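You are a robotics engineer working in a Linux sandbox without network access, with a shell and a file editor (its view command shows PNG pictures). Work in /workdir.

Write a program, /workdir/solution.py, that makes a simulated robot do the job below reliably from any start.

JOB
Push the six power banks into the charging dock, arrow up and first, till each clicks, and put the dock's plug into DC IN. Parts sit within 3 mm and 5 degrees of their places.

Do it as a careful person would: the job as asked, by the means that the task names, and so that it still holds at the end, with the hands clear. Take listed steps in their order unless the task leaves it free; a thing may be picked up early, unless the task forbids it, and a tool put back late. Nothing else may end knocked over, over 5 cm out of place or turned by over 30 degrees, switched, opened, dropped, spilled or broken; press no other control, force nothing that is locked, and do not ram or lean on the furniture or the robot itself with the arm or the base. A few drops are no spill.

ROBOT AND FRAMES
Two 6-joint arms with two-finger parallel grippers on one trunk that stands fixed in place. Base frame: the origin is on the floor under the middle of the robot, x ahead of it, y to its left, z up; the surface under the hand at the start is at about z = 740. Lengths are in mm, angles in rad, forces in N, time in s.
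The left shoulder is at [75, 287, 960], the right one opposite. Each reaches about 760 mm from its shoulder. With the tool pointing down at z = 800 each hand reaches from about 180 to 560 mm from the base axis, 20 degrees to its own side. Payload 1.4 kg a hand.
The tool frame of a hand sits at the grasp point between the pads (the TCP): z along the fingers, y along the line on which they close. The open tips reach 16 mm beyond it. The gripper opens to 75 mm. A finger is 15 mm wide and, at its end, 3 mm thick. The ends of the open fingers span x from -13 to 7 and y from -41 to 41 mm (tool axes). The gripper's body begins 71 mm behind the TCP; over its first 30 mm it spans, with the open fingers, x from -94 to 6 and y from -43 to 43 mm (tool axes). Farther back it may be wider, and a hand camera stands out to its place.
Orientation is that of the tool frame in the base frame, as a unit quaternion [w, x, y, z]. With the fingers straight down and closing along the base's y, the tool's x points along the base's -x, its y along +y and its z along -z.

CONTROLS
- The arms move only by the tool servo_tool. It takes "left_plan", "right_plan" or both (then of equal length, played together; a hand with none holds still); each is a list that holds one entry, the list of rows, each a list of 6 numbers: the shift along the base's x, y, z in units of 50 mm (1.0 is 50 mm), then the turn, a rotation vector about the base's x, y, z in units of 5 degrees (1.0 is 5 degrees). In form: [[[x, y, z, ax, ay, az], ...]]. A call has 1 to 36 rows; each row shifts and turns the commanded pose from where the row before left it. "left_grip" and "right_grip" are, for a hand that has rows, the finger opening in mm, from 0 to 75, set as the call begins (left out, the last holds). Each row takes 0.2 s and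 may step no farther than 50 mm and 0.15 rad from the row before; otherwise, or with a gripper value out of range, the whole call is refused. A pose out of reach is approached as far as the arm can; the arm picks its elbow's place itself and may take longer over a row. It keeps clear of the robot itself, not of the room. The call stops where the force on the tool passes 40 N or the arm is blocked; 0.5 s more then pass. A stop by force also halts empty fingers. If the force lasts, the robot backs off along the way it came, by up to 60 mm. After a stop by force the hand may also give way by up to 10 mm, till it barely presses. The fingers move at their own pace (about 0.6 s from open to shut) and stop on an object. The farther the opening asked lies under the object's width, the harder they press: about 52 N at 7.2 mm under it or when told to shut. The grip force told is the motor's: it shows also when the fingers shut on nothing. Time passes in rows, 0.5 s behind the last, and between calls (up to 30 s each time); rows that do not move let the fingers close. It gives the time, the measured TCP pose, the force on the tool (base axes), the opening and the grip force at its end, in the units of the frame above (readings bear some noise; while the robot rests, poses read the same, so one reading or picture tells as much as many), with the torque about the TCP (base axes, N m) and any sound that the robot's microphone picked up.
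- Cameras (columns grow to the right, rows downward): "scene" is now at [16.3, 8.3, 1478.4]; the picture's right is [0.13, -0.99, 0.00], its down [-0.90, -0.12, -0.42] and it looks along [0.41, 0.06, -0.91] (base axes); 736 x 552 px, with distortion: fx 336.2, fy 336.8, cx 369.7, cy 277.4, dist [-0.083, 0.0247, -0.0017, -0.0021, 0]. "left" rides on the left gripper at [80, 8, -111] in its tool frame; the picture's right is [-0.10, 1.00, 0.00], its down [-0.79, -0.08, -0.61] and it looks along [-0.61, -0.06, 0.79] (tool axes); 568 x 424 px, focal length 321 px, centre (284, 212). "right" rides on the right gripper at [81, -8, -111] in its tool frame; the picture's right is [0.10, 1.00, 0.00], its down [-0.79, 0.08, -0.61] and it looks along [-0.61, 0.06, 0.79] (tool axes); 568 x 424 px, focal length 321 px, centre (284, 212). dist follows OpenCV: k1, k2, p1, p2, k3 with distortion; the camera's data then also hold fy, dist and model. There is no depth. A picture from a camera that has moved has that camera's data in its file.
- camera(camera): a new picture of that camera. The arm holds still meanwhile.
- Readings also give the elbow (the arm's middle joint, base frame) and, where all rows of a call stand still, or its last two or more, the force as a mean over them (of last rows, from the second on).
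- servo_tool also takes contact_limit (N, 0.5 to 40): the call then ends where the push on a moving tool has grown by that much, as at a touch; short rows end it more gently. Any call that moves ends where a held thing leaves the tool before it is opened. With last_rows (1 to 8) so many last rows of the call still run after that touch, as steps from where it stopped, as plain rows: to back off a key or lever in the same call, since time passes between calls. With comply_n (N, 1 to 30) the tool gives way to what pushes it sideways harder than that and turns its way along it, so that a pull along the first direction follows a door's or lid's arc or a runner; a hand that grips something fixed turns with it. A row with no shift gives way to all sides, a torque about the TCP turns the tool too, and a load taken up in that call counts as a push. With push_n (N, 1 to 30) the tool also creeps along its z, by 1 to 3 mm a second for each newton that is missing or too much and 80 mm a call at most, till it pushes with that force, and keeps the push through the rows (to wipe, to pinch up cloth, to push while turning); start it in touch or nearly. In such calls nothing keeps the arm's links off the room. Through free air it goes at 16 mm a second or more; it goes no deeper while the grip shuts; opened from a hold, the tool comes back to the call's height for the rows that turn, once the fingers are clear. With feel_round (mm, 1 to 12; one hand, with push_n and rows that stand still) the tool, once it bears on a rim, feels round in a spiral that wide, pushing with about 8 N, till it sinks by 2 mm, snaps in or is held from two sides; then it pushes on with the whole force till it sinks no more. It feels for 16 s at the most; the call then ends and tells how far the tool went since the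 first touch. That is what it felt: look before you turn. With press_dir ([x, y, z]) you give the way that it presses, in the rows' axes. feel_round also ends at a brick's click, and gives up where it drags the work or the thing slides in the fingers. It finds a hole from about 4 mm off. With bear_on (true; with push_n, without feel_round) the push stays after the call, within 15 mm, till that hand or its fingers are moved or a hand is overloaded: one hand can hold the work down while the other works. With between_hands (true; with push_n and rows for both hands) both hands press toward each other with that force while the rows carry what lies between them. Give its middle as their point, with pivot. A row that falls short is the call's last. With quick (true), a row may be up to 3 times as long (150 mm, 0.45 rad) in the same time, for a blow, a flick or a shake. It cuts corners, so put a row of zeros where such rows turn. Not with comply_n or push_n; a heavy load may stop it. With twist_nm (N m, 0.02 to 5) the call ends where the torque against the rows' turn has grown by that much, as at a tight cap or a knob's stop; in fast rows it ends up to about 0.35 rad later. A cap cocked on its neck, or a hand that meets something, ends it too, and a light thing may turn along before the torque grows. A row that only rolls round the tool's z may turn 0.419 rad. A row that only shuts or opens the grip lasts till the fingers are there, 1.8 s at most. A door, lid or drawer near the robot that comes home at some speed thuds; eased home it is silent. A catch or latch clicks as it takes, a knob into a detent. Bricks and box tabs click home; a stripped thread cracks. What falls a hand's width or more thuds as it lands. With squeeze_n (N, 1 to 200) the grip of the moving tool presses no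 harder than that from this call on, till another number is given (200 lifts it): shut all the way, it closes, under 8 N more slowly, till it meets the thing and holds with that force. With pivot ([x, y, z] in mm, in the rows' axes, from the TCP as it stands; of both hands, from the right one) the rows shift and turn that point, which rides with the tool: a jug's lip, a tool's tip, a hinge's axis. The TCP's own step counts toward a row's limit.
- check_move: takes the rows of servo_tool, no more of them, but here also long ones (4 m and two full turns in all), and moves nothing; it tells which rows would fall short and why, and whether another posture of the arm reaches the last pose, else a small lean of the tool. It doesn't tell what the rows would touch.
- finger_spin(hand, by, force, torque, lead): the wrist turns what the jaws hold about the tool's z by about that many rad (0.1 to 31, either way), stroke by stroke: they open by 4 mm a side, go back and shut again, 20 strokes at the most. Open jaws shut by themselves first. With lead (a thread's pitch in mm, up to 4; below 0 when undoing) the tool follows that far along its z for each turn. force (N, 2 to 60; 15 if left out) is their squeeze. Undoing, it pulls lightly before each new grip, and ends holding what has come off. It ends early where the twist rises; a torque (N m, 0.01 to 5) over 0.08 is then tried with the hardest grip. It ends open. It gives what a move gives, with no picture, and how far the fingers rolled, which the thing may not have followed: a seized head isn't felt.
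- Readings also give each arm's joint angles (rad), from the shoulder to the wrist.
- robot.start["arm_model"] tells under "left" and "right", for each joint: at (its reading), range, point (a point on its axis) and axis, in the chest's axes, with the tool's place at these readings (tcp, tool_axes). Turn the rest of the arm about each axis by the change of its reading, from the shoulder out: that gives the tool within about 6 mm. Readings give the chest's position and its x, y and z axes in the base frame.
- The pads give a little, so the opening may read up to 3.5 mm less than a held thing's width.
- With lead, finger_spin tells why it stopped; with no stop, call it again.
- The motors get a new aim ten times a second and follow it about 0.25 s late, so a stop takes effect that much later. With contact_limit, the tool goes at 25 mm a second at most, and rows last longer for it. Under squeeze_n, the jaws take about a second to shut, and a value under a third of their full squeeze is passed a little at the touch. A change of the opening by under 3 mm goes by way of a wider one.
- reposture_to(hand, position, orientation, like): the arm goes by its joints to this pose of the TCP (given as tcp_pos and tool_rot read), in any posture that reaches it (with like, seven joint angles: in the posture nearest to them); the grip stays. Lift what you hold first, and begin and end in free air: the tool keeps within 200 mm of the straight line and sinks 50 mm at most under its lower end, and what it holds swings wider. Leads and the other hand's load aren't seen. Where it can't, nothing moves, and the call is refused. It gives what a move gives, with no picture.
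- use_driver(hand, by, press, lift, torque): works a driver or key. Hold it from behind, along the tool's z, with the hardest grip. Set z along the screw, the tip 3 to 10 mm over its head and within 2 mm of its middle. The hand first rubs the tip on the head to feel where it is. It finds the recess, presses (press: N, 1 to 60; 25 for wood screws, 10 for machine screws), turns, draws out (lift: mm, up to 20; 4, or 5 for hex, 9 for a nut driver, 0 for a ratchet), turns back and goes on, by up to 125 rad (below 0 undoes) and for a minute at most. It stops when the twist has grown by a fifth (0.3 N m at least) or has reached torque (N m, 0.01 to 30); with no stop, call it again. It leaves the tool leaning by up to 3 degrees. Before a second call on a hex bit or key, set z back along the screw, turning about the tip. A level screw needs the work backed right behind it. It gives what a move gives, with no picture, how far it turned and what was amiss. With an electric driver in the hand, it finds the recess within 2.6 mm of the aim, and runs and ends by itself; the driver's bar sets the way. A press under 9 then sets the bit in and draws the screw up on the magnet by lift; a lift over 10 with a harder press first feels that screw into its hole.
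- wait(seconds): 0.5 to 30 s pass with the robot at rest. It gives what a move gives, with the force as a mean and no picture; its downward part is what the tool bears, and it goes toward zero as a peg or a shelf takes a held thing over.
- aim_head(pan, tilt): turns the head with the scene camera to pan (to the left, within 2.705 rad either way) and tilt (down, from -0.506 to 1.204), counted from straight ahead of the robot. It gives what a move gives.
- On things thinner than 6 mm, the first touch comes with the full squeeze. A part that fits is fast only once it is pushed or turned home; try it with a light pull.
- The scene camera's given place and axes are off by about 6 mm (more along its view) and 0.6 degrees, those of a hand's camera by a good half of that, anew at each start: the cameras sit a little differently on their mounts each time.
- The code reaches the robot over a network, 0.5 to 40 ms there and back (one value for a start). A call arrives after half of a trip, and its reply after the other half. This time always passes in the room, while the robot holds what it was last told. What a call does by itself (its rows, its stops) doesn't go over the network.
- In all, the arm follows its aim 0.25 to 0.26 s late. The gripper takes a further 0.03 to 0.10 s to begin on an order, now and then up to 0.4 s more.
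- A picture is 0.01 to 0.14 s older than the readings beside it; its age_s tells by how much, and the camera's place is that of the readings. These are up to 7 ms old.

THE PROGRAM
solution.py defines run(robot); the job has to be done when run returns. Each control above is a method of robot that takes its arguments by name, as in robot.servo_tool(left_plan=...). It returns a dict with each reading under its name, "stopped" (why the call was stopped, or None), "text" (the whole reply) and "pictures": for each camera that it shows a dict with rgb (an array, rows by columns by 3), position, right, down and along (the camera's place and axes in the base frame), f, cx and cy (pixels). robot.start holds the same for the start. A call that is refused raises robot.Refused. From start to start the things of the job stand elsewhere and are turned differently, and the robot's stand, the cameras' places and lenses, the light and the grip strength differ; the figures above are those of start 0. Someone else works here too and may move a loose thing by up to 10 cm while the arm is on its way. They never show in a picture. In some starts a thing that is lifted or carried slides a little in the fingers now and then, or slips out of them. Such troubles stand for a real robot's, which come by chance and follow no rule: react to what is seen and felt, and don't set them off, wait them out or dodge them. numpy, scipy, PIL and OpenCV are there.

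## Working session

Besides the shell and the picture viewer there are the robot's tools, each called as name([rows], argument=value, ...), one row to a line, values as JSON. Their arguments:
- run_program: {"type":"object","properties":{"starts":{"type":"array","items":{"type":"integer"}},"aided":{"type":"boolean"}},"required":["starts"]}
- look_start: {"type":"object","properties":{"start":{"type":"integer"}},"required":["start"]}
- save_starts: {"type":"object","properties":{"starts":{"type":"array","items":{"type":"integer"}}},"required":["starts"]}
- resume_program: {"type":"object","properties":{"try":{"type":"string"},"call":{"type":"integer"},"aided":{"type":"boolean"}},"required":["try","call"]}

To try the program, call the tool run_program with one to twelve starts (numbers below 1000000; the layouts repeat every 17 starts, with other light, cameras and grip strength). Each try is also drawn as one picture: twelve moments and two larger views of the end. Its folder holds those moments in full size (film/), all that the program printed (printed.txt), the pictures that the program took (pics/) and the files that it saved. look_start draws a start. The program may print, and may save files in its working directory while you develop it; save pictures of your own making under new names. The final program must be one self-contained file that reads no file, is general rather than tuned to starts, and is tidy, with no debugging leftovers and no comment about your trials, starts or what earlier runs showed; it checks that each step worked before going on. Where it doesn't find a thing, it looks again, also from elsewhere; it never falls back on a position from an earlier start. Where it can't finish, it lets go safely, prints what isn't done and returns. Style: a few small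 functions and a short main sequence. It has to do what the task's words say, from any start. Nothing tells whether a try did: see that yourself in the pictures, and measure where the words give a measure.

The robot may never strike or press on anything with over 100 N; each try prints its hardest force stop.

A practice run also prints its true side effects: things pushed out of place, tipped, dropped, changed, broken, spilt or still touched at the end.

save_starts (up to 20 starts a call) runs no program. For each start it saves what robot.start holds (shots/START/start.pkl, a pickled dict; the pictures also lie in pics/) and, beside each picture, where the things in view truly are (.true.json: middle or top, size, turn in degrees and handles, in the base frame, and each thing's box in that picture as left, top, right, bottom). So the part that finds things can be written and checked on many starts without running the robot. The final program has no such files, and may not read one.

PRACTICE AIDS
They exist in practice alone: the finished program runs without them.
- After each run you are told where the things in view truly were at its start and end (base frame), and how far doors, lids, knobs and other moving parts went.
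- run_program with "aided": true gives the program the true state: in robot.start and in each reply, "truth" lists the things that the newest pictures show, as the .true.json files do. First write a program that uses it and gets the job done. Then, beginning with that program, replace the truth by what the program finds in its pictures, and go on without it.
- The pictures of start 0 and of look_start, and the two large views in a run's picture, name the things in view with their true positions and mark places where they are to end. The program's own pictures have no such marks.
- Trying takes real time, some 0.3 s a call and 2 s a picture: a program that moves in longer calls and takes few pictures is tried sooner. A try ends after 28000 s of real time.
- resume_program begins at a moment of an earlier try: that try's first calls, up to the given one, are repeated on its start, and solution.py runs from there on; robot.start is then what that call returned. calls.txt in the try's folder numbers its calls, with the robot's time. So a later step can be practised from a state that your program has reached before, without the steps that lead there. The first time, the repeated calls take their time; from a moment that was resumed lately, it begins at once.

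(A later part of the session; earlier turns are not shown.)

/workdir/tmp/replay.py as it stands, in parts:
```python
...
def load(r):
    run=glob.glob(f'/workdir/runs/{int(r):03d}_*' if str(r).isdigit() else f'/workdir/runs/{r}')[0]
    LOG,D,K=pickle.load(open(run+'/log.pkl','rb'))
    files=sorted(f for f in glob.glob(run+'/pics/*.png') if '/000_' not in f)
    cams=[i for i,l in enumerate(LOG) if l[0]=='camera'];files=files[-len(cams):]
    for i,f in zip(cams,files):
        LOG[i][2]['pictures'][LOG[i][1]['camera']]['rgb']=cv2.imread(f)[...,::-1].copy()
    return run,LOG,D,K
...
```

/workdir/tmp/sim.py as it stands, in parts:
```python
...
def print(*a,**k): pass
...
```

run_program(starts=[102,107,111,93,136,122,124,127,128,139,141,145])

```text
start 102: the program ran to its end; ended at 1438 s after 381 calls; force stops 0; side effects: none; picture: runs/028_start102/film.png
truly, at the start (base frame, mm): rental power bank middle [438.0, 203.0, 749.0], turned -77.0 degrees; rental power bank middle [498.0, 333.0, 749.0], turned -100.0 degrees; rental power bank middle [277.0, 131.0, 749.0], turned -50.0 degrees; rental power bank middle [327.0, 329.0, 749.0], turned -119.0 degrees; rental power bank middle [212.0, -15.0, 749.0], turned -13.0 degrees; rental power bank middle [344.0, -48.0, 749.0], turned -169.0 degrees; dock plug middle [365.0, -269.0, 747.0], turned -89.0 degrees; dock cord middle [415.0, -390.0, 743.0]; dock leaflet middle [654.0, -19.0, 873.0], turned -81.0 degrees
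truly, at the end (base frame, mm): rental power bank middle [421.0, -28.0, 822.0], turned -90.0 degrees; rental power bank middle [421.0, -106.0, 822.0], turned -90.0 degrees; rental power bank middle [421.0, 50.0, 822.0], turned -90.0 degrees; rental power bank middle [421.0, -28.0, 774.0], turned -90.0 degrees; rental power bank middle [212.0, -15.0, 749.0], turned -13.0 degrees; rental power bank middle [421.0, 50.0, 774.0], turned -90.0 degrees; dock plug middle [396.0, -172.0, 798.0], turned -89.0 degrees; dock cord middle [434.0, -333.0, 753.0]
advance: the power bank does not lie as it seemed to
Not done: slot 3

start 107: the program ran to its end; ended at 716 s after 265 calls; force stops 0; side effects: none; picture: runs/028_start107/film.png
truly, at the start (base frame, mm): rental power bank middle [424.0, 58.0, 749.0], turned -71.0 degrees; rental power bank middle [406.0, 190.0, 749.0], turned -91.0 degrees; rental power bank middle [275.0, -7.0, 749.0], turned -82.0 degrees; rental power bank middle [240.0, 170.0, 749.0], turned -115.0 degrees; rental power bank middle [223.0, -129.0, 749.0], turned 11.0 degrees; rental power bank middle [244.0, -322.0, 749.0], turned 154.0 degrees; dock plug middle [422.0, -384.0, 747.0], turned -92.0 degrees; dock cord middle [428.0, -493.0, 743.0]
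truly, at the end (base frame, mm): rental power bank middle [421.0, -128.0, 774.0], turned -90.0 degrees; rental power bank middle [421.0, -50.0, 774.0], turned -90.0 degrees; rental power bank middle [421.0, -206.0, 774.0], turned -90.0 degrees; rental power bank middle [421.0, -206.0, 822.0], turned -90.0 degrees; rental power bank middle [421.0, -50.0, 822.0], turned -90.0 degrees; rental power bank middle [421.0, -128.0, 822.0], turned -90.0 degrees; dock plug middle [395.0, -272.0, 798.0], turned -90.0 degrees; dock cord middle [435.0, -432.0, 752.0]
All six power banks and the plug have clicked home.

start 111: the program ran to its end; ended at 702 s after 279 calls; force stops 0; side effects: none; picture: runs/028_start111/film.png
truly, at the start (base frame, mm): rental power bank middle [448.0, 142.0, 749.0], turned -89.0 degrees; rental power bank middle [493.0, 283.0, 749.0], turned -96.0 degrees; rental power bank middle [227.0, 87.0, 749.0], turned -73.0 degrees; rental power bank middle [363.0, 298.0, 749.0], turned -71.0 degrees; rental power bank middle [327.0, -150.0, 749.0], turned -8.0 degrees; rental power bank middle [237.0, -174.0, 749.0], turned -164.0 degrees; dock plug middle [429.0, -382.0, 747.0], turned -87.0 degrees; dock cord middle [429.0, -461.0, 743.0]
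truly, at the end (base frame, mm): rental power bank middle [421.0, -78.0, 774.0], turned -90.0 degrees; rental power bank middle [421.0, -156.0, 774.0], turned -90.0 degrees; rental power bank middle [421.0, -156.0, 822.0], turned -90.0 degrees; rental power bank middle [421.0, 0.0, 822.0], turned -90.0 degrees; rental power bank middle [421.0, 0.0, 774.0], turned -90.0 degrees; rental power bank middle [421.0, -78.0, 822.0], turned -90.0 degrees; dock plug middle [395.0, -222.0, 799.0], turned -90.0 degrees; dock cord middle [436.0, -376.0, 752.0]
All six power banks and the plug have clicked home.

start 93: the program ran to its end; ended at 794 s after 316 calls; force stops 0; side effects: none; picture: runs/028_start93/film.png
truly, at the start (base frame, mm): rental power bank middle [523.0, 188.0, 749.0], turned -116.0 degrees; rental power bank middle [519.0, 295.0, 749.0], turned -76.0 degrees; rental power bank middle [220.0, 112.0, 749.0], turned -70.0 degrees; rental power bank middle [365.0, 361.0, 749.0], turned -100.0 degrees; rental power bank middle [299.0, -16.0, 749.0], turned 22.0 degrees; rental power bank middle [368.0, -215.0, 749.0], turned -142.0 degrees; dock plug middle [419.0, -312.0, 747.0], turned -88.0 degrees; dock cord middle [427.0, -403.0, 743.0]
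truly, at the end (base frame, mm): rental power bank middle [421.0, -106.0, 774.0], turned -90.0 degrees; rental power bank middle [421.0, 50.0, 822.0], turned -90.0 degrees; rental power bank middle [421.0, -106.0, 822.0], turned -90.0 degrees; rental power bank middle [421.0, -28.0, 822.0], turned -90.0 degrees; rental power bank middle [421.0, 50.0, 774.0], turned -90.0 degrees; rental power bank middle [421.0, -28.0, 774.0], turned -90.0 degrees; dock plug middle [395.0, -172.0, 798.0], turned -90.0 degrees; dock cord middle [436.0, -327.0, 752.0]
advance: the power bank has left the fingers
advance: the power bank does not lie as it seemed to
advance: the power bank has left the fingers
All six power banks and the plug have clicked home.

start 136: the program ran to its end; ended at 2748 s after 656 calls; force stops 1, the hardest at 53 N; side effects: none; picture: runs/028_start136/film.png
truly, at the start (base frame, mm): rental power bank middle [438.0, 203.0, 749.0], turned -77.0 degrees; rental power bank middle [498.0, 333.0, 749.0], turned -100.0 degrees; rental power bank middle [277.0, 131.0, 749.0], turned -50.0 degrees; rental power bank middle [327.0, 329.0, 749.0], turned -119.0 degrees; rental power bank middle [212.0, -15.0, 749.0], turned -13.0 degrees; rental power bank middle [344.0, -48.0, 749.0], turned -169.0 degrees; dock plug middle [365.0, -269.0, 747.0], turned -89.0 degrees; dock cord middle [415.0, -390.0, 743.0]; dock leaflet middle [654.0, -20.0, 873.0], turned -81.0 degrees
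truly, at the end (base frame, mm): rental power bank middle [421.0, 50.0, 774.0], turned -90.0 degrees; rental power bank middle [421.0, -28.0, 822.0], turned -90.0 degrees; rental power bank middle [277.0, 131.0, 749.0], turned -50.0 degrees; rental power bank middle [421.0, -106.0, 822.0], turned -90.0 degrees; rental power bank middle [212.0, -15.0, 749.0], turned -13.0 degrees; rental power bank middle [421.0, 50.0, 822.0], turned -90.0 degrees; dock plug middle [395.0, -172.0, 799.0], turned -90.0 degrees; dock cord middle [434.0, -333.0, 753.0]
advance: the power bank can't be lined up with slot 2
advance: the left arm falls short of its way
Not done: slot 2, slot 3

start 122: the program ran to its end; ended at 698 s after 274 calls; force stops 0; side effects: none; picture: runs/028_start122/film.png
truly, at the start (base frame, mm): rental power bank middle [421.0, 156.0, 749.0], turned -96.0 degrees; rental power bank middle [451.0, 267.0, 749.0], turned -101.0 degrees; rental power bank middle [317.0, 73.0, 749.0], turned -85.0 degrees; rental power bank middle [231.0, 210.0, 749.0], turned -75.0 degrees; rental power bank middle [311.0, -90.0, 749.0], turned -33.0 degrees; rental power bank middle [316.0, -239.0, 749.0], turned -174.0 degrees; dock plug middle [412.0, -346.0, 747.0], turned -95.0 degrees; dock leaflet middle [623.0, -14.0, 873.0], turned -91.0 degrees; dock cord middle [426.0, -447.0, 743.0]
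truly, at the end (base frame, mm): rental power bank middle [421.0, -156.0, 774.0], turned -90.0 degrees; rental power bank middle [421.0, 0.0, 822.0], turned -90.0 degrees; rental power bank middle [421.0, 0.0, 774.0], turned -90.0 degrees; rental power bank middle [421.0, -156.0, 822.0], turned -90.0 degrees; rental power bank middle [421.0, -78.0, 822.0], turned -90.0 degrees; rental power bank middle [421.0, -78.0, 774.0], turned -90.0 degrees; dock plug middle [396.0, -222.0, 798.0], turned -89.0 degrees; dock cord middle [435.0, -382.0, 752.0]
advance: the power bank does not lie as it seemed to
All six power banks and the plug have clicked home.

start 124: the program ran to its end; ended at 828 s after 319 calls; force stops 0; side effects: none; picture: runs/028_start124/film.png
truly, at the start (base frame, mm): rental power bank middle [424.0, 58.0, 749.0], turned -71.0 degrees; rental power bank middle [406.0, 190.0, 749.0], turned -91.0 degrees; rental power bank middle [275.0, -7.0, 749.0], turned -82.0 degrees; rental power bank middle [240.0, 170.0, 749.0], turned -115.0 degrees; rental power bank middle [223.0, -129.0, 749.0], turned 11.0 degrees; rental power bank middle [244.0, -322.0, 749.0], turned 154.0 degrees; dock plug middle [422.0, -384.0, 747.0], turned -92.0 degrees; dock cord middle [428.0, -493.0, 743.0]
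truly, at the end (base frame, mm): rental power bank middle [421.0, -128.0, 774.0], turned -90.0 degrees; rental power bank middle [421.0, -50.0, 774.0], turned -90.0 degrees; rental power bank middle [421.0, -206.0, 774.0], turned -90.0 degrees; rental power bank middle [421.0, -206.0, 822.0], turned -90.0 degrees; rental power bank middle [421.0, -50.0, 822.0], turned -90.0 degrees; rental power bank middle [421.0, -128.0, 822.0], turned -90.0 degrees; dock plug middle [394.0, -272.0, 799.0], turned -90.0 degrees; dock cord middle [434.0, -432.0, 753.0]
advance: the power bank has left the fingers
All six power banks and the plug have clicked home.

start 127: the program ran to its end; ended at 860 s after 322 calls; force stops 0; side effects: none; picture: runs/028_start127/film.png
truly, at the start (base frame, mm): rental power bank middle [523.0, 188.0, 749.0], turned -116.0 degrees; rental power bank middle [519.0, 295.0, 749.0], turned -76.0 degrees; rental power bank middle [220.0, 112.0, 749.0], turned -70.0 degrees; rental power bank middle [365.0, 361.0, 749.0], turned -100.0 degrees; rental power bank middle [299.0, -16.0, 749.0], turned 22.0 degrees; rental power bank middle [368.0, -215.0, 749.0], turned -142.0 degrees; dock plug middle [419.0, -312.0, 747.0], turned -88.0 degrees; dock cord middle [427.0, -403.0, 743.0]
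truly, at the end (base frame, mm): rental power bank middle [421.0, 50.0, 822.0], turned -90.0 degrees; rental power bank middle [421.0, -106.0, 774.0], turned -90.0 degrees; rental power bank middle [421.0, -106.0, 822.0], turned -90.0 degrees; rental power bank middle [421.0, -28.0, 822.0], turned -90.0 degrees; rental power bank middle [421.0, -28.0, 774.0], turned -90.0 degrees; rental power bank middle [421.0, 50.0, 774.0], turned -90.0 degrees; dock plug middle [395.0, -172.0, 798.0], turned -90.0 degrees; dock cord middle [436.0, -327.0, 752.0]
advance: the power bank has left the fingers
advance: the power bank does not lie as it seemed to
advance: the power bank has left the fingers
advance: the power bank has left the fingers
All six power banks and the plug have clicked home.

start 128: the program ran to its end; ended at 701 s after 260 calls; force stops 0; side effects: none; picture: runs/028_start128/film.png
truly, at the start (base frame, mm): rental power bank middle [448.0, 142.0, 749.0], turned -89.0 degrees; rental power bank middle [493.0, 283.0, 749.0], turned -96.0 degrees; rental power bank middle [227.0, 87.0, 749.0], turned -73.0 degrees; rental power bank middle [363.0, 298.0, 749.0], turned -71.0 degrees; rental power bank middle [327.0, -150.0, 749.0], turned -8.0 degrees; rental power bank middle [237.0, -174.0, 749.0], turned -164.0 degrees; dock plug middle [429.0, -382.0, 747.0], turned -87.0 degrees; dock cord middle [429.0, -461.0, 743.0]
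truly, at the end (base frame, mm): rental power bank middle [421.0, -78.0, 774.0], turned -90.0 degrees; rental power bank middle [421.0, -156.0, 774.0], turned -90.0 degrees; rental power bank middle [421.0, -156.0, 822.0], turned -90.0 degrees; rental power bank middle [421.0, 0.0, 822.0], turned -90.0 degrees; rental power bank middle [421.0, 0.0, 774.0], turned -90.0 degrees; rental power bank middle [421.0, -78.0, 822.0], turned -90.0 degrees; dock plug middle [395.0, -222.0, 799.0], turned -90.0 degrees; dock cord middle [436.0, -376.0, 752.0]
All six power banks and the plug have clicked home.

start 139: the program ran to its end; ended at 672 s after 260 calls; force stops 0; side effects: none; picture: runs/028_start139/film.png
truly, at the start (base frame, mm): rental power bank middle [421.0, 156.0, 749.0], turned -96.0 degrees; rental power bank middle [451.0, 267.0, 749.0], turned -101.0 degrees; rental power bank middle [317.0, 73.0, 749.0], turned -85.0 degrees; rental power bank middle [231.0, 210.0, 749.0], turned -75.0 degrees; rental power bank middle [311.0, -90.0, 749.0], turned -33.0 degrees; rental power bank middle [316.0, -239.0, 749.0], turned -174.0 degrees; dock plug middle [412.0, -346.0, 747.0], turned -95.0 degrees; dock leaflet middle [623.0, -14.0, 873.0], turned -91.0 degrees; dock cord middle [426.0, -447.0, 743.0]
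truly, at the end (base frame, mm): rental power bank middle [421.0, 0.0, 822.0], turned -90.0 degrees; rental power bank middle [421.0, -78.0, 822.0], turned -90.0 degrees; rental power bank middle [421.0, 0.0, 774.0], turned -90.0 degrees; rental power bank middle [421.0, -156.0, 822.0], turned -90.0 degrees; rental power bank middle [421.0, -78.0, 774.0], turned -90.0 degrees; rental power bank middle [421.0, -156.0, 774.0], turned -90.0 degrees; dock plug middle [396.0, -222.0, 798.0], turned -89.0 degrees; dock cord middle [435.0, -382.0, 752.0]
All six power banks and the plug have clicked home.

start 141: the program ran to its end; ended at 942 s after 349 calls; force stops 0; side effects: none; picture: runs/028_start141/film.png
truly, at the start (base frame, mm): rental power bank middle [424.0, 58.0, 749.0], turned -71.0 degrees; rental power bank middle [406.0, 190.0, 749.0], turned -91.0 degrees; rental power bank middle [275.0, -7.0, 749.0], turned -82.0 degrees; rental power bank middle [240.0, 170.0, 749.0], turned -115.0 degrees; rental power bank middle [223.0, -129.0, 749.0], turned 11.0 degrees; rental power bank middle [244.0, -322.0, 749.0], turned 154.0 degrees; dock plug middle [422.0, -384.0, 747.0], turned -92.0 degrees; dock cord middle [428.0, -493.0, 743.0]
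truly, at the end (base frame, mm): rental power bank middle [421.0, -50.0, 774.0], turned -90.0 degrees; rental power bank middle [421.0, -128.0, 774.0], turned -90.0 degrees; rental power bank middle [421.0, -206.0, 774.0], turned -90.0 degrees; rental power bank middle [421.0, -206.0, 822.0], turned -90.0 degrees; rental power bank middle [421.0, -50.0, 822.0], turned -90.0 degrees; rental power bank middle [421.0, -128.0, 822.0], turned -90.0 degrees; dock plug middle [395.0, -272.0, 799.0], turned -89.0 degrees; dock cord middle [434.0, -433.0, 753.0]
advance: the power bank has left the fingers
advance: the plug doesn't go into DC IN
All six power banks and the plug have clicked home.

start 145: the program ran to its end; ended at 803 s after 322 calls; force stops 0; side effects: none; picture: runs/028_start145/film.png
truly, at the start (base frame, mm): rental power bank middle [448.0, 142.0, 749.0], turned -89.0 degrees; rental power bank middle [493.0, 283.0, 749.0], turned -96.0 degrees; rental power bank middle [227.0, 87.0, 749.0], turned -73.0 degrees; rental power bank middle [363.0, 298.0, 749.0], turned -71.0 degrees; rental power bank middle [327.0, -150.0, 749.0], turned -8.0 degrees; rental power bank middle [237.0, -174.0, 749.0], turned -164.0 degrees; dock plug middle [429.0, -382.0, 747.0], turned -87.0 degrees; dock cord middle [429.0, -461.0, 743.0]
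truly, at the end (base frame, mm): rental power bank middle [421.0, -78.0, 774.0], turned -90.0 degrees; rental power bank middle [421.0, -156.0, 774.0], turned -90.0 degrees; rental power bank middle [421.0, -156.0, 822.0], turned -90.0 degrees; rental power bank middle [421.0, 0.0, 822.0], turned -90.0 degrees; rental power bank middle [421.0, 0.0, 774.0], turned -90.0 degrees; rental power bank middle [421.0, -78.0, 822.0], turned -90.0 degrees; dock plug middle [395.0, -222.0, 799.0], turned -89.0 degrees; dock cord middle [436.0, -377.0, 752.0]
advance: the plug can't be lined up with DC IN
All six power banks and the plug have clicked home.
```

```bash
cd /workdir && for s in 102 136; do echo == $s; grep -E "PLAN|SETBACK|STOP" runs/028_start$s/notes.txt | cut -c1-170; done
```

```text
== 102
[16] PLAN slot 1 left 0.04 [333. -50. -81.] grasp [  0.   0.   7.   8. -31.  -2.] [305. -53. -51.]
[29] STOP stopped in row 8 (left hand): the force on the tool changed by as much as was asked; the commanded pose now li
[34] PLAN slot 1 left 2.81 [304. -53. -50.] grasp [  0.   0.   3.   0. -38.   0.] False
[57] PLAN slot 1 right 7.02 [376.  49.   0.] grasp [-35.   0.   3.   0. -42.   0.] False
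[70] PLAN slot 2 left 2.76 [427. 202.  13.] grasp [  0.   0.   3.   0. -38.   0.] False
[73] SETBACK advance the power bank does not lie as it seemed to 
[78] PLAN slot 2 left 1.26 [316. 329. -29.] grasp [  0.   0.   3.   0. -38.   0.] False
[99] PLAN slot 2 right 7.95 [381. -30.   0.] grasp [-35.   0.   3.   0. -42.   0.] False
[112] PLAN slot 3 left 16.96 [264. 130.  39.] drag [ 2.  0. 15.  0.  0.  0.] [310. 111.  39.]
[115] STOP stopped in row 11 (left hand): the force on the tool changed by as much as was asked; the commanded pose now l
[120] PLAN slot 3 left 14.59 [295. 114.  38.] drag [ 2.  0. 15.  0.  0.  0.] [259. 150.  38.]
[123] STOP stopped in row 11 (left hand): the force on the tool changed by as much as was asked; the commanded pose now l
[128] PLAN slot 3 left 16.38 [272. 133.  40.] drag [ 2.  1. 15.  0.  0. 20.] [291.  87.  40.]
[131] STOP stopped in row 11 (left hand): the force on the tool changed by as much as was asked; the commanded pose now l
[136] PLAN slot 3 left 16.25 [282.  95.  39.] drag [ 2.  0. 15.  0.  0.  0.] [263. 141.  39.]
[139] STOP stopped in row 11 (left hand): the force on the tool changed by as much as was asked; the commanded pose now l
[144] PLAN slot 3 left 15.03 [271. 122.  41.] drag [ 2.  0. 15.  0.  0.  0.] [321. 122.  41.]
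[147] STOP stopped in row 11 (left hand): the force on the tool changed by as much as was asked; the commanded pose now l
[152] PLAN slot 3 left 18.65 [303. 120.  40.] drag [ 2.  0. 15.  0.  0.  0.] [253. 120.  40.]
[155] STOP stopped in row 12 (left hand): the force on the tool changed by as much as was asked; the commanded pose now l
[160] PLAN slot 3 left 11.49 [270. 113.  41.] drag [ 2.  1. 15.  0.  0. 20.] [320. 113.  41.]
[163] STOP stopped in row 12 (left hand): the force on the tool changed by as much as was asked; the commanded pose now l
[168] PLAN slot 3 left 18.73 [305. 110.  41.] drag [ 2.  0. 15.  0.  0.  0.] [258. 129.  41.]
[171] STOP stopped in row 12 (left hand): the force on the tool changed by as much as was asked; the commanded pose now l
[176] PLAN slot 3 left 10.38 [274. 117.  41.] drag [ 2.  1. 15.  0.  0. 20.] [324. 117.  41.]
[179] STOP stopped in row 11 (left hand): the force on the tool changed by as much as was asked; the commanded pose now l
[184] PLAN slot 3 left 18.01 [305. 113.  39.] drag [ 2.  0. 15.  0.  0.  0.] [259. 132.  39.]
[187] STOP stopped in row 12 (left hand): the force on the tool changed by as much as was asked; the commanded pose now l
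[192] PLAN slot 3 left 13.18 [273. 120.  39.] drag [ 2.  0. 15.  0.  0.  0.] [323. 120.  39.]
[195] STOP stopped in row 12 (left hand): the force on the tool changed by as much as was asked; the commanded pose now l
[200] PLAN slot 3 left 17.47 [304. 116.  40.] drag [ 2.  0. 15.  0.  0.  0.] [257. 135.  40.]
[203] STOP stopped in row 11 (left hand): the force on the tool changed by as much as was asked; the commanded pose now l
[208] PLAN slot 3 left 15.31 [272. 124.  39.] drag [ 2.  0. 15.  0.  0.  0.] [322. 124.  39.]
[211] STOP stopped in row 12 (left hand): the force on the tool changed by as much as was asked; the commanded pose now l
[216] PLAN slot 3 left 20.13 [305. 121.  39.] drag [ 2.  0. 15.  0.  0.  0.] [255. 121.  39.]
[219] STOP stopped in row 12 (left hand): the force on the tool changed by as much as was asked; the commanded pose now l
[224] PLAN slot 3 left 12.34 [272. 114.  39.] drag [ 2.  0. 15.  0.  0.  0.] [252. 160.  39.]
[227] STOP stopped in row 12 (left hand): the force on the tool changed by as much as was asked; the commanded pose now l
[232] PLAN slot 3 left 22.50 [261. 139.  41.] drag [ 2.  0. 15.  0.  0.  0.] [296. 104.  41.]
[235] STOP stopped in row 12 (left hand): the force on the tool changed by as much as was asked; the commanded pose now l
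[240] PLAN slot 3 left 13.25 [283. 113.  41.] drag [ 2.  0. 15.  0.  0.  0.] [329. 133.  41.]
[243] STOP stopped in row 11 (left hand): the force on the tool changed by as much as was asked; the commanded pose now l
[248] PLAN slot 3 left 20.04 [310. 122.  41.] drag [ 2.  0. 15.  0.  0.  0.] [260. 122.  41.]
[251] STOP stopped in row 11 (left hand): the force on the tool changed by as much as was asked; the commanded pose now l
[256] PLAN slot 3 left 11.10 [276. 114.  41.] drag [ 2.  0. 15.  0.  0.  0.] [257. 160.  41.]
[259] STOP stopped in row 12 (left hand): the force on the tool changed by as much as was asked; the commanded pose now l
[264] PLAN slot 3 left 20.55 [265. 141.  43.] drag [ 2.  0. 15.  0.  0.  0.] [301. 106.  43.]
[267] STOP stopped in row 11 (left hand): the force on the tool changed by as much as was asked; the commanded pose now l
[272] PLAN slot 4 right 6.66 [289. 114.  42.] grasp [-28.   0.   0.   0.  -7.   0.] False
[294] PLAN slot 4 left 8.75 [386.  46.  -0.] grasp [-40.   0.   3.   0. -32.   0.] False
[307] PLAN slot 5 left 11.75 [372. 252.  13.] grasp [-40.   0.   3.   0. -32.   0.] False
[329] PLAN slot 6 left 11.75 [487. 332.  -9.] grasp [-40.   0.   3.   0. -32.   0.] False
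[352] PLAN DC IN right 10.07 [ 342. -273.    1.] grasp [ -6.   0.   5.   0. -35.   0.] False
== 136
[16] PLAN slot 1 left 2.81 [428. 198.  13.] grasp [  0.   0.   3.   0. -38.   0.] False
[37] PLAN slot 1 left 5.76 [373.  46.  -1.] grasp [-35.   0.   3.   0. -38.   0.] False
[49] PLAN slot 2 left 1.88 [314. 327. -29.] grasp [  0.   0.   3.   0. -38.   0.] False
[95] STOP stopped in row 7 (left hand): the force on the tool changed by as much as was asked; the commanded pose now li
[131] SETBACK advance the power bank can't be lined up with slot 2 
[135] STOP stopped in row 8 (left hand): the force on the tool changed by as much as was asked; the commanded pose now li
[145] PLAN slot 2 right 46.76 [328. -52. -79.] drag [  -2.   -1.   15.   -0.   -0. -160.] [293. -87. -79.]
[148] STOP stopped in row 12 (right hand): the force on the tool changed by as much as was asked; the commanded pose now 
[157] PLAN slot 2 right 40.68 [309. -75. -79.] drag [ -2.   1.  15.   0.   0. 160.] [ 290. -121.  -79.]
[169] PLAN slot 2 right 48.52 [ 301. -109.  -79.] drag [ -2.   1.  15.   0.   0. 160.] [301. -59. -79.]
[172] STOP stopped in row 11 (right hand): the force on the tool changed by as much as was asked; the commanded pose now 
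[181] PLAN slot 2 right 45.43 [301. -85. -79.] drag [ -2.   1.  15.   0.   0. 160.] [301. -35. -79.]
[184] STOP stopped in row 11 (right hand): the force on the tool changed by as much as was asked; the commanded pose now 
[193] PLAN slot 2 right 42.61 [302. -55. -80.] drag [ -2.   1.  15.   0.   0. 160.] [ 302. -105.  -80.]
[205] PLAN slot 2 right 47.32 [304. -92. -79.] drag [ -2.   1.  15.   0.   0. 160.] [304. -42. -79.]
[208] STOP stopped in row 11 (right hand): the force on the tool changed by as much as was asked; the commanded pose now 
[217] PLAN slot 2 right 42.80 [305. -65. -79.] drag [ -2.   1.  15.   0.   0. 160.] [ 285. -111.  -79.]
[220] STOP stopped in row 12 (right hand): the force on the tool changed by as much as was asked; the commanded pose now 
[229] PLAN slot 2 right 43.08 [295. -97. -78.] drag [ -2.   1.  15.   0.   0. 160.] [295. -47. -78.]
[232] STOP stopped in row 12 (right hand): the force on the tool changed by as much as was asked; the commanded pose now 
[241] PLAN slot 2 right 40.87 [295. -68. -77.] drag [ -2.   1.  15.   0.   0. 160.] [ 295. -118.  -77.]
[244] STOP stopped in row 11 (right hand): the force on the tool changed by as much as was asked; the commanded pose now 
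[253] PLAN slot 2 right 48.14 [ 297. -107.  -77.] drag [ -2.   1.  15.   0.   0. 160.] [297. -57. -77.]
[256] STOP stopped in row 11 (right hand): the force on the tool changed by as much as was asked; the commanded pose now 
[265] PLAN slot 2 right 40.34 [298. -81. -77.] drag [ -2.   1.  15.   0.   0. 160.] [298. -31. -77.]
[268] STOP stopped in row 11 (right hand): the force on the tool changed by as much as was asked; the commanded pose now 
[277] PLAN slot 2 right 42.96 [298. -55. -78.] drag [ -2.   1.  15.   0.   0. 160.] [ 298. -105.  -78.]
[289] PLAN slot 2 right 47.31 [301. -94. -77.] drag [ -2.   1.  15.   0.   0. 160.] [301. -44. -77.]
[292] STOP stopped in row 12 (right hand): the force on the tool changed by as much as was asked; the commanded pose now 
[301] PLAN slot 2 right 40.86 [301. -65. -78.] drag [ -2.   1.  15.   0.   0. 160.] [ 301. -115.  -78.]
[304] STOP stopped in row 12 (right hand): the force on the tool changed by as much as was asked; the commanded pose now 
[313] PLAN slot 2 right 47.72 [ 304. -105.  -77.] drag [ -2.   1.  15.   0.   0. 160.] [304. -55. -77.]
[316] STOP stopped in row 11 (right hand): the force on the tool changed by as much as was asked; the commanded pose now 
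[325] PLAN slot 2 right 42.90 [305. -79. -78.] drag [ -2.   1.  15.   0.   0. 160.] [305. -29. -78.]
[328] STOP stopped in row 12 (right hand): the force on the tool changed by as much as was asked; the commanded pose now 
[337] PLAN slot 2 right 42.91 [305. -50. -77.] drag [ -2.   1.  15.   0.   0. 160.] [ 305. -100.  -77.]
[340] STOP stopped in row 12 (right hand): the force on the tool changed by as much as was asked; the commanded pose now 
[349] PLAN slot 2 right 43.53 [307. -90. -77.] drag [ -2.   1.  15.   0.   0. 160.] [307. -40. -77.]
[352] STOP stopped in row 12 (right hand): the force on the tool changed by as much as was asked; the commanded pose now 
[361] PLAN slot 2 right 43.36 [308. -60. -77.] drag [ -2.   1.  15.   0.   0. 160.] [ 289. -106.  -77.]
[364] STOP stopped in row 12 (right hand): the force on the tool changed by as much as was asked; the commanded pose now 
[369] PLAN slot 3 left 45.38 [299. -93. -76.] drag [ 2.  0. 15.  0.  0.  0.] [299. -43. -76.]
[372] STOP stopped in row 9 (left hand): the force on the tool changed by as much as was asked; the commanded pose now li
[377] PLAN slot 3 left 41.97 [299. -59. -77.] drag [ 2.  0. 15.  0.  0.  0.] [ 299. -109.  -77.]
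[380] STOP stopped in row 11 (left hand): the force on the tool changed by as much as was asked; the commanded pose now l
[385] PLAN slot 3 left 46.25 [299. -91. -77.] drag [ 2.  0. 15.  0.  0.  0.] [299. -41. -77.]
[388] STOP stopped in row 11 (left hand): the force on the tool changed by as much as was asked; the commanded pose now l
[393] PLAN slot 3 left 42.20 [300. -58. -76.] drag [ 2.  0. 15.  0.  0.  0.] [ 300. -108.  -76.]
[396] STOP stopped in row 12 (left hand): the force on the tool changed by as much as was asked; the commanded pose now l
[401] PLAN slot 3 left 45.05 [300. -89. -76.] drag [ 2.  0. 15.  0.  0.  0.] [300. -39. -76.]
[404] STOP stopped in row 12 (left hand): the force on the tool changed by as much as was asked; the commanded pose now l
[409] PLAN slot 3 left 42.60 [301. -55. -77.] drag [ 2.  0. 15.  0.  0.  0.] [ 301. -105.  -77.]
[412] STOP stopped in row 12 (left hand): the force on the tool changed by as much as was asked; the commanded pose now l
[417] PLAN slot 3 left 46.08 [301. -85. -78.] drag [ 2.  0. 15.  0.  0.  0.] [301. -35. -78.]
[420] STOP stopped in row 11 (left hand): the force on the tool changed by as much as was asked; the commanded pose now l
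[425] PLAN slot 3 left 43.24 [303. -50. -77.] drag [ 2.  0. 15.  0.  0.  0.] [ 303. -100.  -77.]
[428] STOP stopped in row 11 (left hand): the force on the tool changed by as much as was asked; the commanded pose now l
[433] PLAN slot 3 left 45.00 [303. -80. -78.] drag [ 2.  0. 15.  0.  0.  0.] [303. -30. -78.]
[436] STOP stopped in row 12 (left hand): the force on the tool changed by as much as was asked; the commanded pose now l
[441] PLAN slot 3 left 43.63 [304. -46. -78.] drag [ 2.  0. 15.  0.  0.  0.] [304. -96. -78.]
[444] STOP stopped in row 12 (left hand): the force on the tool changed by as much as was asked; the commanded pose now l
[449] PLAN slot 3 left 43.33 [304. -78. -78.] drag [ 2.  0. 15.  0.  0.  0.] [304. -28. -78.]
[452] STOP stopped in row 12 (left hand): the force on the tool changed by as much as was asked; the commanded pose now l
[457] PLAN slot 3 left 44.26 [305. -42. -78.] drag [ 2.  0. 15.  0.  0.  0.] [305. -92. -78.]
[460] STOP stopped in row 12 (left hand): the force on the tool changed by as much as was asked; the commanded pose now l
[465] PLAN slot 3 left 41.13 [306. -73. -78.] drag [ 2.  0. 15.  0.  0.  0.] [ 287. -119.  -78.]
[468] STOP stopped in row 10 (left hand): the force on the tool changed by as much as was asked; the commanded pose now l
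[473] PLAN slot 3 left 44.37 [ 292. -102.  -79.] drag [ 2.  0. 15.  0.  0.  0.] [292. -52. -79.]
[476] STOP stopped in row 8 (left hand): the force on the tool changed by as much as was asked; the commanded pose now li
[481] PLAN slot 3 left 40.60 [293. -70. -79.] drag [  0.  -2.  15.   0.   0. -80.] [ 293. -120.  -79.]
[485] STOP stopped in row 11 (left hand): the force on the tool changed by as much as was asked; the commanded pose now l
[491] PLAN slot 3 left 48.90 [ 298. -107.  -78.] drag [ 2.  0. 15.  0.  0.  0.] [298. -57. -78.]
[494] STOP stopped in row 2 (left hand): the force on the tool changed by as much as was asked; the commanded pose now li
[497] STOP stopped in row 2 (left hand): the force on the tool passed its limit at 53 N (the readings are from after the 
[497] SETBACK advance the left arm falls short of its way 
[506] PLAN slot 3 right 36.43 [ 298. -102.  -78.] drag [ -2.   1.  15.   0.   0. 160.] [298. -52. -78.]
[509] STOP stopped in row 12 (right hand): the force on the tool changed by as much as was asked; the commanded pose now 
[518] PLAN slot 3 right 40.09 [298. -76. -78.] drag [ -2.   1.  15.   0.   0. 160.] [298. -26. -78.]
[521] STOP stopped in row 11 (right hand): the force on the tool changed by as much as was asked; the commanded pose now 
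[530] PLAN slot 3 right 43.76 [299. -49. -78.] drag [ -2.   1.  15.   0.   0. 160.] [299. -99. -78.]
[533] STOP stopped in row 11 (right hand): the force on the tool changed by as much as was asked; the commanded pose now 
[542] PLAN slot 3 right 35.56 [302. -87. -78.] drag [ -2.   1.  15.   0.   0. 160.] [302. -37. -78.]
[545] STOP stopped in row 11 (right hand): the force on the tool changed by as much as was asked; the commanded pose now 
[550] PLAN slot 4 left 11.75 [300. -66. -77.] grasp [-40.   0.   3.   0. -32.   0.] False
[572] PLAN slot 5 left 11.75 [481. 333.  -9.] grasp [-40.   0.   3.   0. -32.   0.] False
[599] PLAN slot 6 left 8.95 [313. 329. -30.] grasp [-10.   0.   2.   0. -25.   0.] False
[619] PLAN slot 6 left 8.75 [ 378. -110.   -0.] grasp [-40.   0.   3.   0. -32.   0.] False
[631] PLAN DC IN right 10.07 [ 341. -274.    5.] grasp [ -6.   0.   5.   0. -35.   0.] False
```

```bash
cd /workdir; sed -n 1,110p src/b_vision.py
```

```text
# ---------------------------------------------------------------- pictures

class View:
    """A picture, its camera as read, and maps of how bright and how orange it is."""

    def __init__(self, camera, picture, tool=None):
        self.camera, self.tool = camera, tool
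        axes = np.c_[picture["right"], picture["down"], picture["along"]]
        self.pose = frame(*picture["position"], *Rotation.from_matrix(axes).as_rotvec(degrees=True))
        self.matrix = np.array([[picture["f"], 0, picture["cx"]],
                                [0, picture.get("fy", picture["f"]), picture["cy"]], [0, 0, 1.]])
        self.dist = np.array(picture.get("dist", np.zeros(5)), float)
        rgb = picture["rgb"].astype(np.float32)
        grey = rgb.mean(2)
        plain = np.ptp(rgb, axis=2) < 0.35 * grey + 5
        neutral = np.median(rgb[plain & (grey >= np.percentile(grey[plain], 70))], axis=0)
        red, green, blue = cv2.split(rgb / neutral)
        self.grey = (red + green + blue) / 3
        self.chroma = red - blue
        self.orange = (red - blue) / (red + blue + 0.25)
        self.bright_orange = np.percentile(np.append(self.chroma[self.orange > 0.3], 0.8), 75)

    def project(self, points):
        """Pixels of points that are given in the camera's frame."""
        x, y = np.moveaxis(points[..., :2] / np.maximum(points[..., 2:], 1), -1, 0)
        k1, k2, p1, p2, k3 = self.dist
        r2 = np.minimum(x * x + y * y, 3)
        gain = 1 + r2 * (k1 + r2 * (k2 + r2 * k3))
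        lens = np.stack([x * gain + 2 * p1 * x * y + p2 * (r2 + 2 * x * x),
                         y * gain + 2 * p2 * x * y + p1 * (r2 + 2 * y * y)], -1)
        return lens * np.diag(self.matrix)[:2] + self.matrix[:2, 2]

    def on_level(self, pose, pixels, z):
        """Where pixels lie on the level z, for the camera at pose."""
        flat = cv2.undistortPoints(np.array(pixels, float).reshape(-1, 1, 2), self.matrix, self.dist)[:, 0]
        rays = np.c_[flat, np.ones(len(flat))] @ pose[:3, :3].T
        return pose[:3, 3] + rays * (z - pose[2, 3]) / np.minimum(rays[:, 2:], -0.05)

    def at(self, image, pose, points, outside=0.):
        """The image's values at points of a thing whose pose in the camera's frame is given."""
        return sample(image, self.project(put(pose, points)), outside)

    def cover(self, image, pose, size, value):
        """Paint a box, whose pose in the camera's frame is given, into the image."""
        corners = put(pose, SIGNS * size / 2)
        if corners[:, 2].min() > 10:
            cv2.fillConvexPoly(image, cv2.convexHull(np.rint(self.project(corners)).astype(np.int32)), value)


def sample(image, pixels, outside=0.):
    return map_coordinates(image, [pixels[..., 1], pixels[..., 0]], order=1, cval=outside)


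def summit(before, top, after):
    """Where a parabola through three neighbouring values peaks, counted from the middle one."""
    return 0.5 * (before - after) / np.minimum(before - 2 * top + after, -1e-9)


def locate(window, pattern, least):
    """How far from the window's middle the pattern lies, in columns and rows; None if it isn't there."""
    score = cv2.matchTemplate(window, pattern, cv2.TM_CCOEFF_NORMED)
    j, k = np.unravel_index(score.argmax(), score.shape)
    if not (0 < j < len(score) - 1 and 0 < k < len(score) - 1 and score[j, k] > least):
        return None
    under = window[j:j + pattern.shape[0], k:k + pattern.shape[1]]
    if under.min() < 0 or under.std() < 0.03:
        return None
    return np.array([k + summit(*score[j, k - 1:k + 2]), j + summit(*score[j - 1:j + 2, k])]) - len(score) // 2


# Points of a model, the picture directions in which they were measured, where they were seen and how
# exactly, and the weight of all that was sought.
Matches = namedtuple("Matches", "points normals pixels noise sought")


def point_matches(points, pixels, sought, noise):
    return Matches(np.repeat(np.reshape(points, (-1, 3)), 2, 0), np.tile(np.eye(2), (len(points), 1)),
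                   np.repeat(np.reshape(pixels, (-1, 2)), 2, 0), np.full(2 * len(points), noise),
                   2 * sought / noise ** 2)


def match_outline(view, pose, reach, corners, rounding, dark, upto=np.inf):
    """Find the outline of a convex thing, as far as x = upto, within reach pixels of where pose puts it."""
    placed = put(pose, corners)
    pixels = view.project(placed)
    ring = cv2.convexHull(pixels.astype(np.float32), returnPoints=False).ravel()
    points, normals = [], []
    for i, j in zip(ring, np.roll(ring, -1)):
        outward = unit(np.cross(placed[i], placed[j]))
        outward *= np.sign(outward @ (placed[i] - placed.mean(0)))
        count = int(np.clip(norm(pixels[i] - pixels[j]) / 4, 1, 14))
        points += list(np.linspace(placed[i], placed[j], count + 2)[1:-1] + rounding * outward)
        normals += [unit(outward[:2])] * count
    shown = put(inv(pose), points)[:, 0] < upto
    points, normals = np.array(points)[shown], np.array(normals)[shown]
    steps = np.arange(-reach - 3, reach + 3.1, 0.5)
    lines = view.project(points)[:, None] + steps[:, None] * normals[:, None]
    value = sample(-view.grey if dark else view.chroma, lines, np.nan)
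    drop = np.nan_to_num(value[:, 4:-8] - value[:, 8:-4])
    if dark:
        plausible = value[:, :-12] > 0.8 * value[:, 12:]
    else:
        orange = sample(view.orange, lines, np.nan)
        plausible = (orange[:, :-12] > 0.25) & (orange[:, 12:] < 0.2)
    score = drop * plausible * (1 - 0.5 * (steps[6:-6] / reach) ** 2)
    rows, best = np.arange(len(points)), score[:, 1:-1].argmax(1) + 1
    before, top, after = (drop[rows, best + k] for k in (-1, 0, 1))
    good = (score[rows, best] > 0.06) & (top >= before) & (top >= after)
    found = lines[rows, best + 6] + 0.5 * summit(before, top, after)[:, None] * normals
    sought = max(np.isfinite(sample(view.grey, view.project(points), np.nan)).sum(), 0.6 * len(points))
```

```bash
cd /workdir && ls runs/028_start102 && cat > tmp/t42.py <<'EOF'
import glob,pickle,re,numpy as np
L=pickle.load(open('/workdir/tmp/lay.pkl','rb'))
for run in sorted(glob.glob('/workdir/runs/02[4578]_*')):
    s=int(run.split('start')[1]);l=L[s%17]
    B=np.array([b[:2,3] for b in l['B']]);out=[]
    for line in open(run+'/notes.txt'):
        if '] survey' in line:
            P=np.array(eval(line[line.index('[['):]))[:,:2] if '[[' in line else []
            d=[p-B[np.linalg.norm(B-p,axis=1).argmin()] for p in P];d=[x for x in d if np.linalg.norm(x)<30]
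            if len(d)>=2: out.append(np.median(d,0).round().astype(int).tolist())
    print(run[-12:],s%17,round(l['D'][0,3]),out[:5])
EOF
python tmp/t42.py
```

```text
calls.txt
film
film.png
log.pkl
notes.txt
pics
printed.txt
solution.py
/024_start68 0 406 [[11, 8], [-13, -2], [-11, -2], [-12, -2], [-12, -2]]
/024_start69 1 500 [[8, -2], [4, 5], [4, 6], [2, 6], [2, 6]]
/024_start70 2 506 [[0, -6], [16, 1], [12, -2], [13, -2], [14, -2]]
/024_start71 3 406 [[0, 8], [11, 2], [10, 0], [6, -1], [8, 1]]
/024_start72 4 456 [[8, 8], [-8, 2], [-13, 3], [-14, 3], [-15, 3]]
/024_start73 5 407 [[8, -7], [-9, 0], [-7, 0], [-6, 0], [-7, -1]]
/024_start74 6 506 [[8, 14], [0, 2], [-2, 2], [-6, 3], [-6, 3]]
/024_start75 7 506 [[-3, 17], [2, 0], [0, 0], [0, 1], [-2, 0]]
/024_start76 8 406 [[10, -3], [-4, -4], [-2, -3], [-3, -2], [-4, -1]]
/024_start77 9 406 [[10, -4], [5, 7], [6, 9], [0, 8], [0, 8]]
/024_start78 10 456 [[3, 3], [-8, 0], [-10, 0], [-10, -2], [-8, 1]]
/024_start79 11 456 [[2, 8], [7, 8], [6, 7], [2, 7], [2, 8]]
/025_start80 12 457 [[3, 3], [2, -5], [-1, -8], [-1, -9], [1, -9]]
/025_start81 13 556 [[16, 4], [2, 2], [0, 5], [0, 4], [0, 4]]
/025_start82 14 506 [[-4, 6], [-2, 4], [-3, 3], [-4, 5], [-8, 8]]
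/025_start83 15 456 [[0, 4], [0, 0], [-3, -1], [-6, 2], [-6, 3]]
/025_start84 16 509 [[2, 5], [-4, 0], [-7, 0], [-7, -2], [-6, 0]]
/025_start85 0 406 [[-2, 1], [-12, -4], [-12, -6], [-14, -6], [-16, -2]]
/025_start86 1 500 [[-5, -9], [3, 2], [4, 4], [2, 6], [1, 4]]
/025_start87 2 506 [[12, 2], [18, 2], [17, -5], [18, -4], [19, -4]]
/025_start88 3 406 [[6, 0], [17, -1], [11, -2], [10, -1], [9, -1]]
/025_start89 4 456 [[11, 6], [-8, 0], [-12, -1], [-14, 0], [-14, 1]]
/025_start90 5 407 [[-3, 7], [-11, 2], [-7, -1], [-8, 0], [-10, -1]]
/025_start91 6 506 [[10, 4], [2, -1], [-3, -1], [-4, 1], [-5, 1]]
027_start102 0 406 [[4, 3], [-8, -1], [-11, -1], [-12, -1], [-12, 0]]
027_start105 3 406 [[2, 8], [15, 3], [11, 2], [8, 0], [8, 2]]
027_start107 5 407 [[-4, 0], [-11, 0], [-5, -3], [-6, -3], [-8, -4]]
027_start110 8 406 [[8, 6], [-6, -1], [-3, -1], [-7, 0], [-8, 0]]
027_start111 9 406 [[12, -2], [8, 2], [2, 4], [0, 5], [5, 2]]
027_start119 0 406 [[7, 0], [-8, -4], [-11, -2], [-11, -2], [-12, -2]]
/027_start70 2 506 [[0, -6], [15, 2], [14, -4], [13, -5], [14, -4]]
/027_start82 14 506 [[-4, 6], [-4, 4], [-4, 3], [-6, 5], [-6, 6]]
/027_start90 5 407 [[-4, 8], [-11, 2], [-7, -2], [-8, -2], [-9, -2]]
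/027_start92 7 506 [[2, 6], [0, 2], [0, 2], [-2, -2], [0, -2]]
/027_start93 8 406 [[0, 2], [-6, -3], [-4, -1], [-3, -2], [-4, -2]]
/027_start94 9 406 [[13, 4], [8, 4], [2, 7], [0, 7], [2, 6]]
028_start102 0 406 [[2, 2], [-9, -1], [-10, 0], [-11, -1], [-11, -1]]
028_start107 5 407 [[-4, 0], [-12, 0], [-8, -1], [-8, -2], [-9, -3]]
028_start111 9 406 [[12, -2], [7, 2], [2, 4], [2, 5], [2, 4]]
028_start122 3 406 [[1, 0], [14, 0], [14, -1], [10, -2], [10, 0]]
028_start124 5 407 [[-8, 10], [-14, 4], [-12, 1], [-10, -2], [-9, -2]]
028_start127 8 406 [[3, -9], [-6, -6], [-5, -2], [-6, -3], [-6, -4]]
028_start128 9 406 [[6, 8], [8, 5], [3, 6], [2, 6], [3, 5]]
028_start136 0 406 [[2, -6], [-10, -4], [-14, -4], [-15, -3], [-16, -2]]
028_start139 3 406 [[12, 1], [16, -2], [16, -2], [9, -1], [8, 2]]
028_start141 5 407 [[9, 9], [-8, 1], [-6, -2], [-8, -2], [-9, -3]]
028_start145 9 406 [[10, 4], [8, 6], [2, 9], [2, 8], [2, 5]]
/028_start93 8 406 [[0, 2], [-6, -2], [-2, -1], [-6, -2], [-8, -1]]
```

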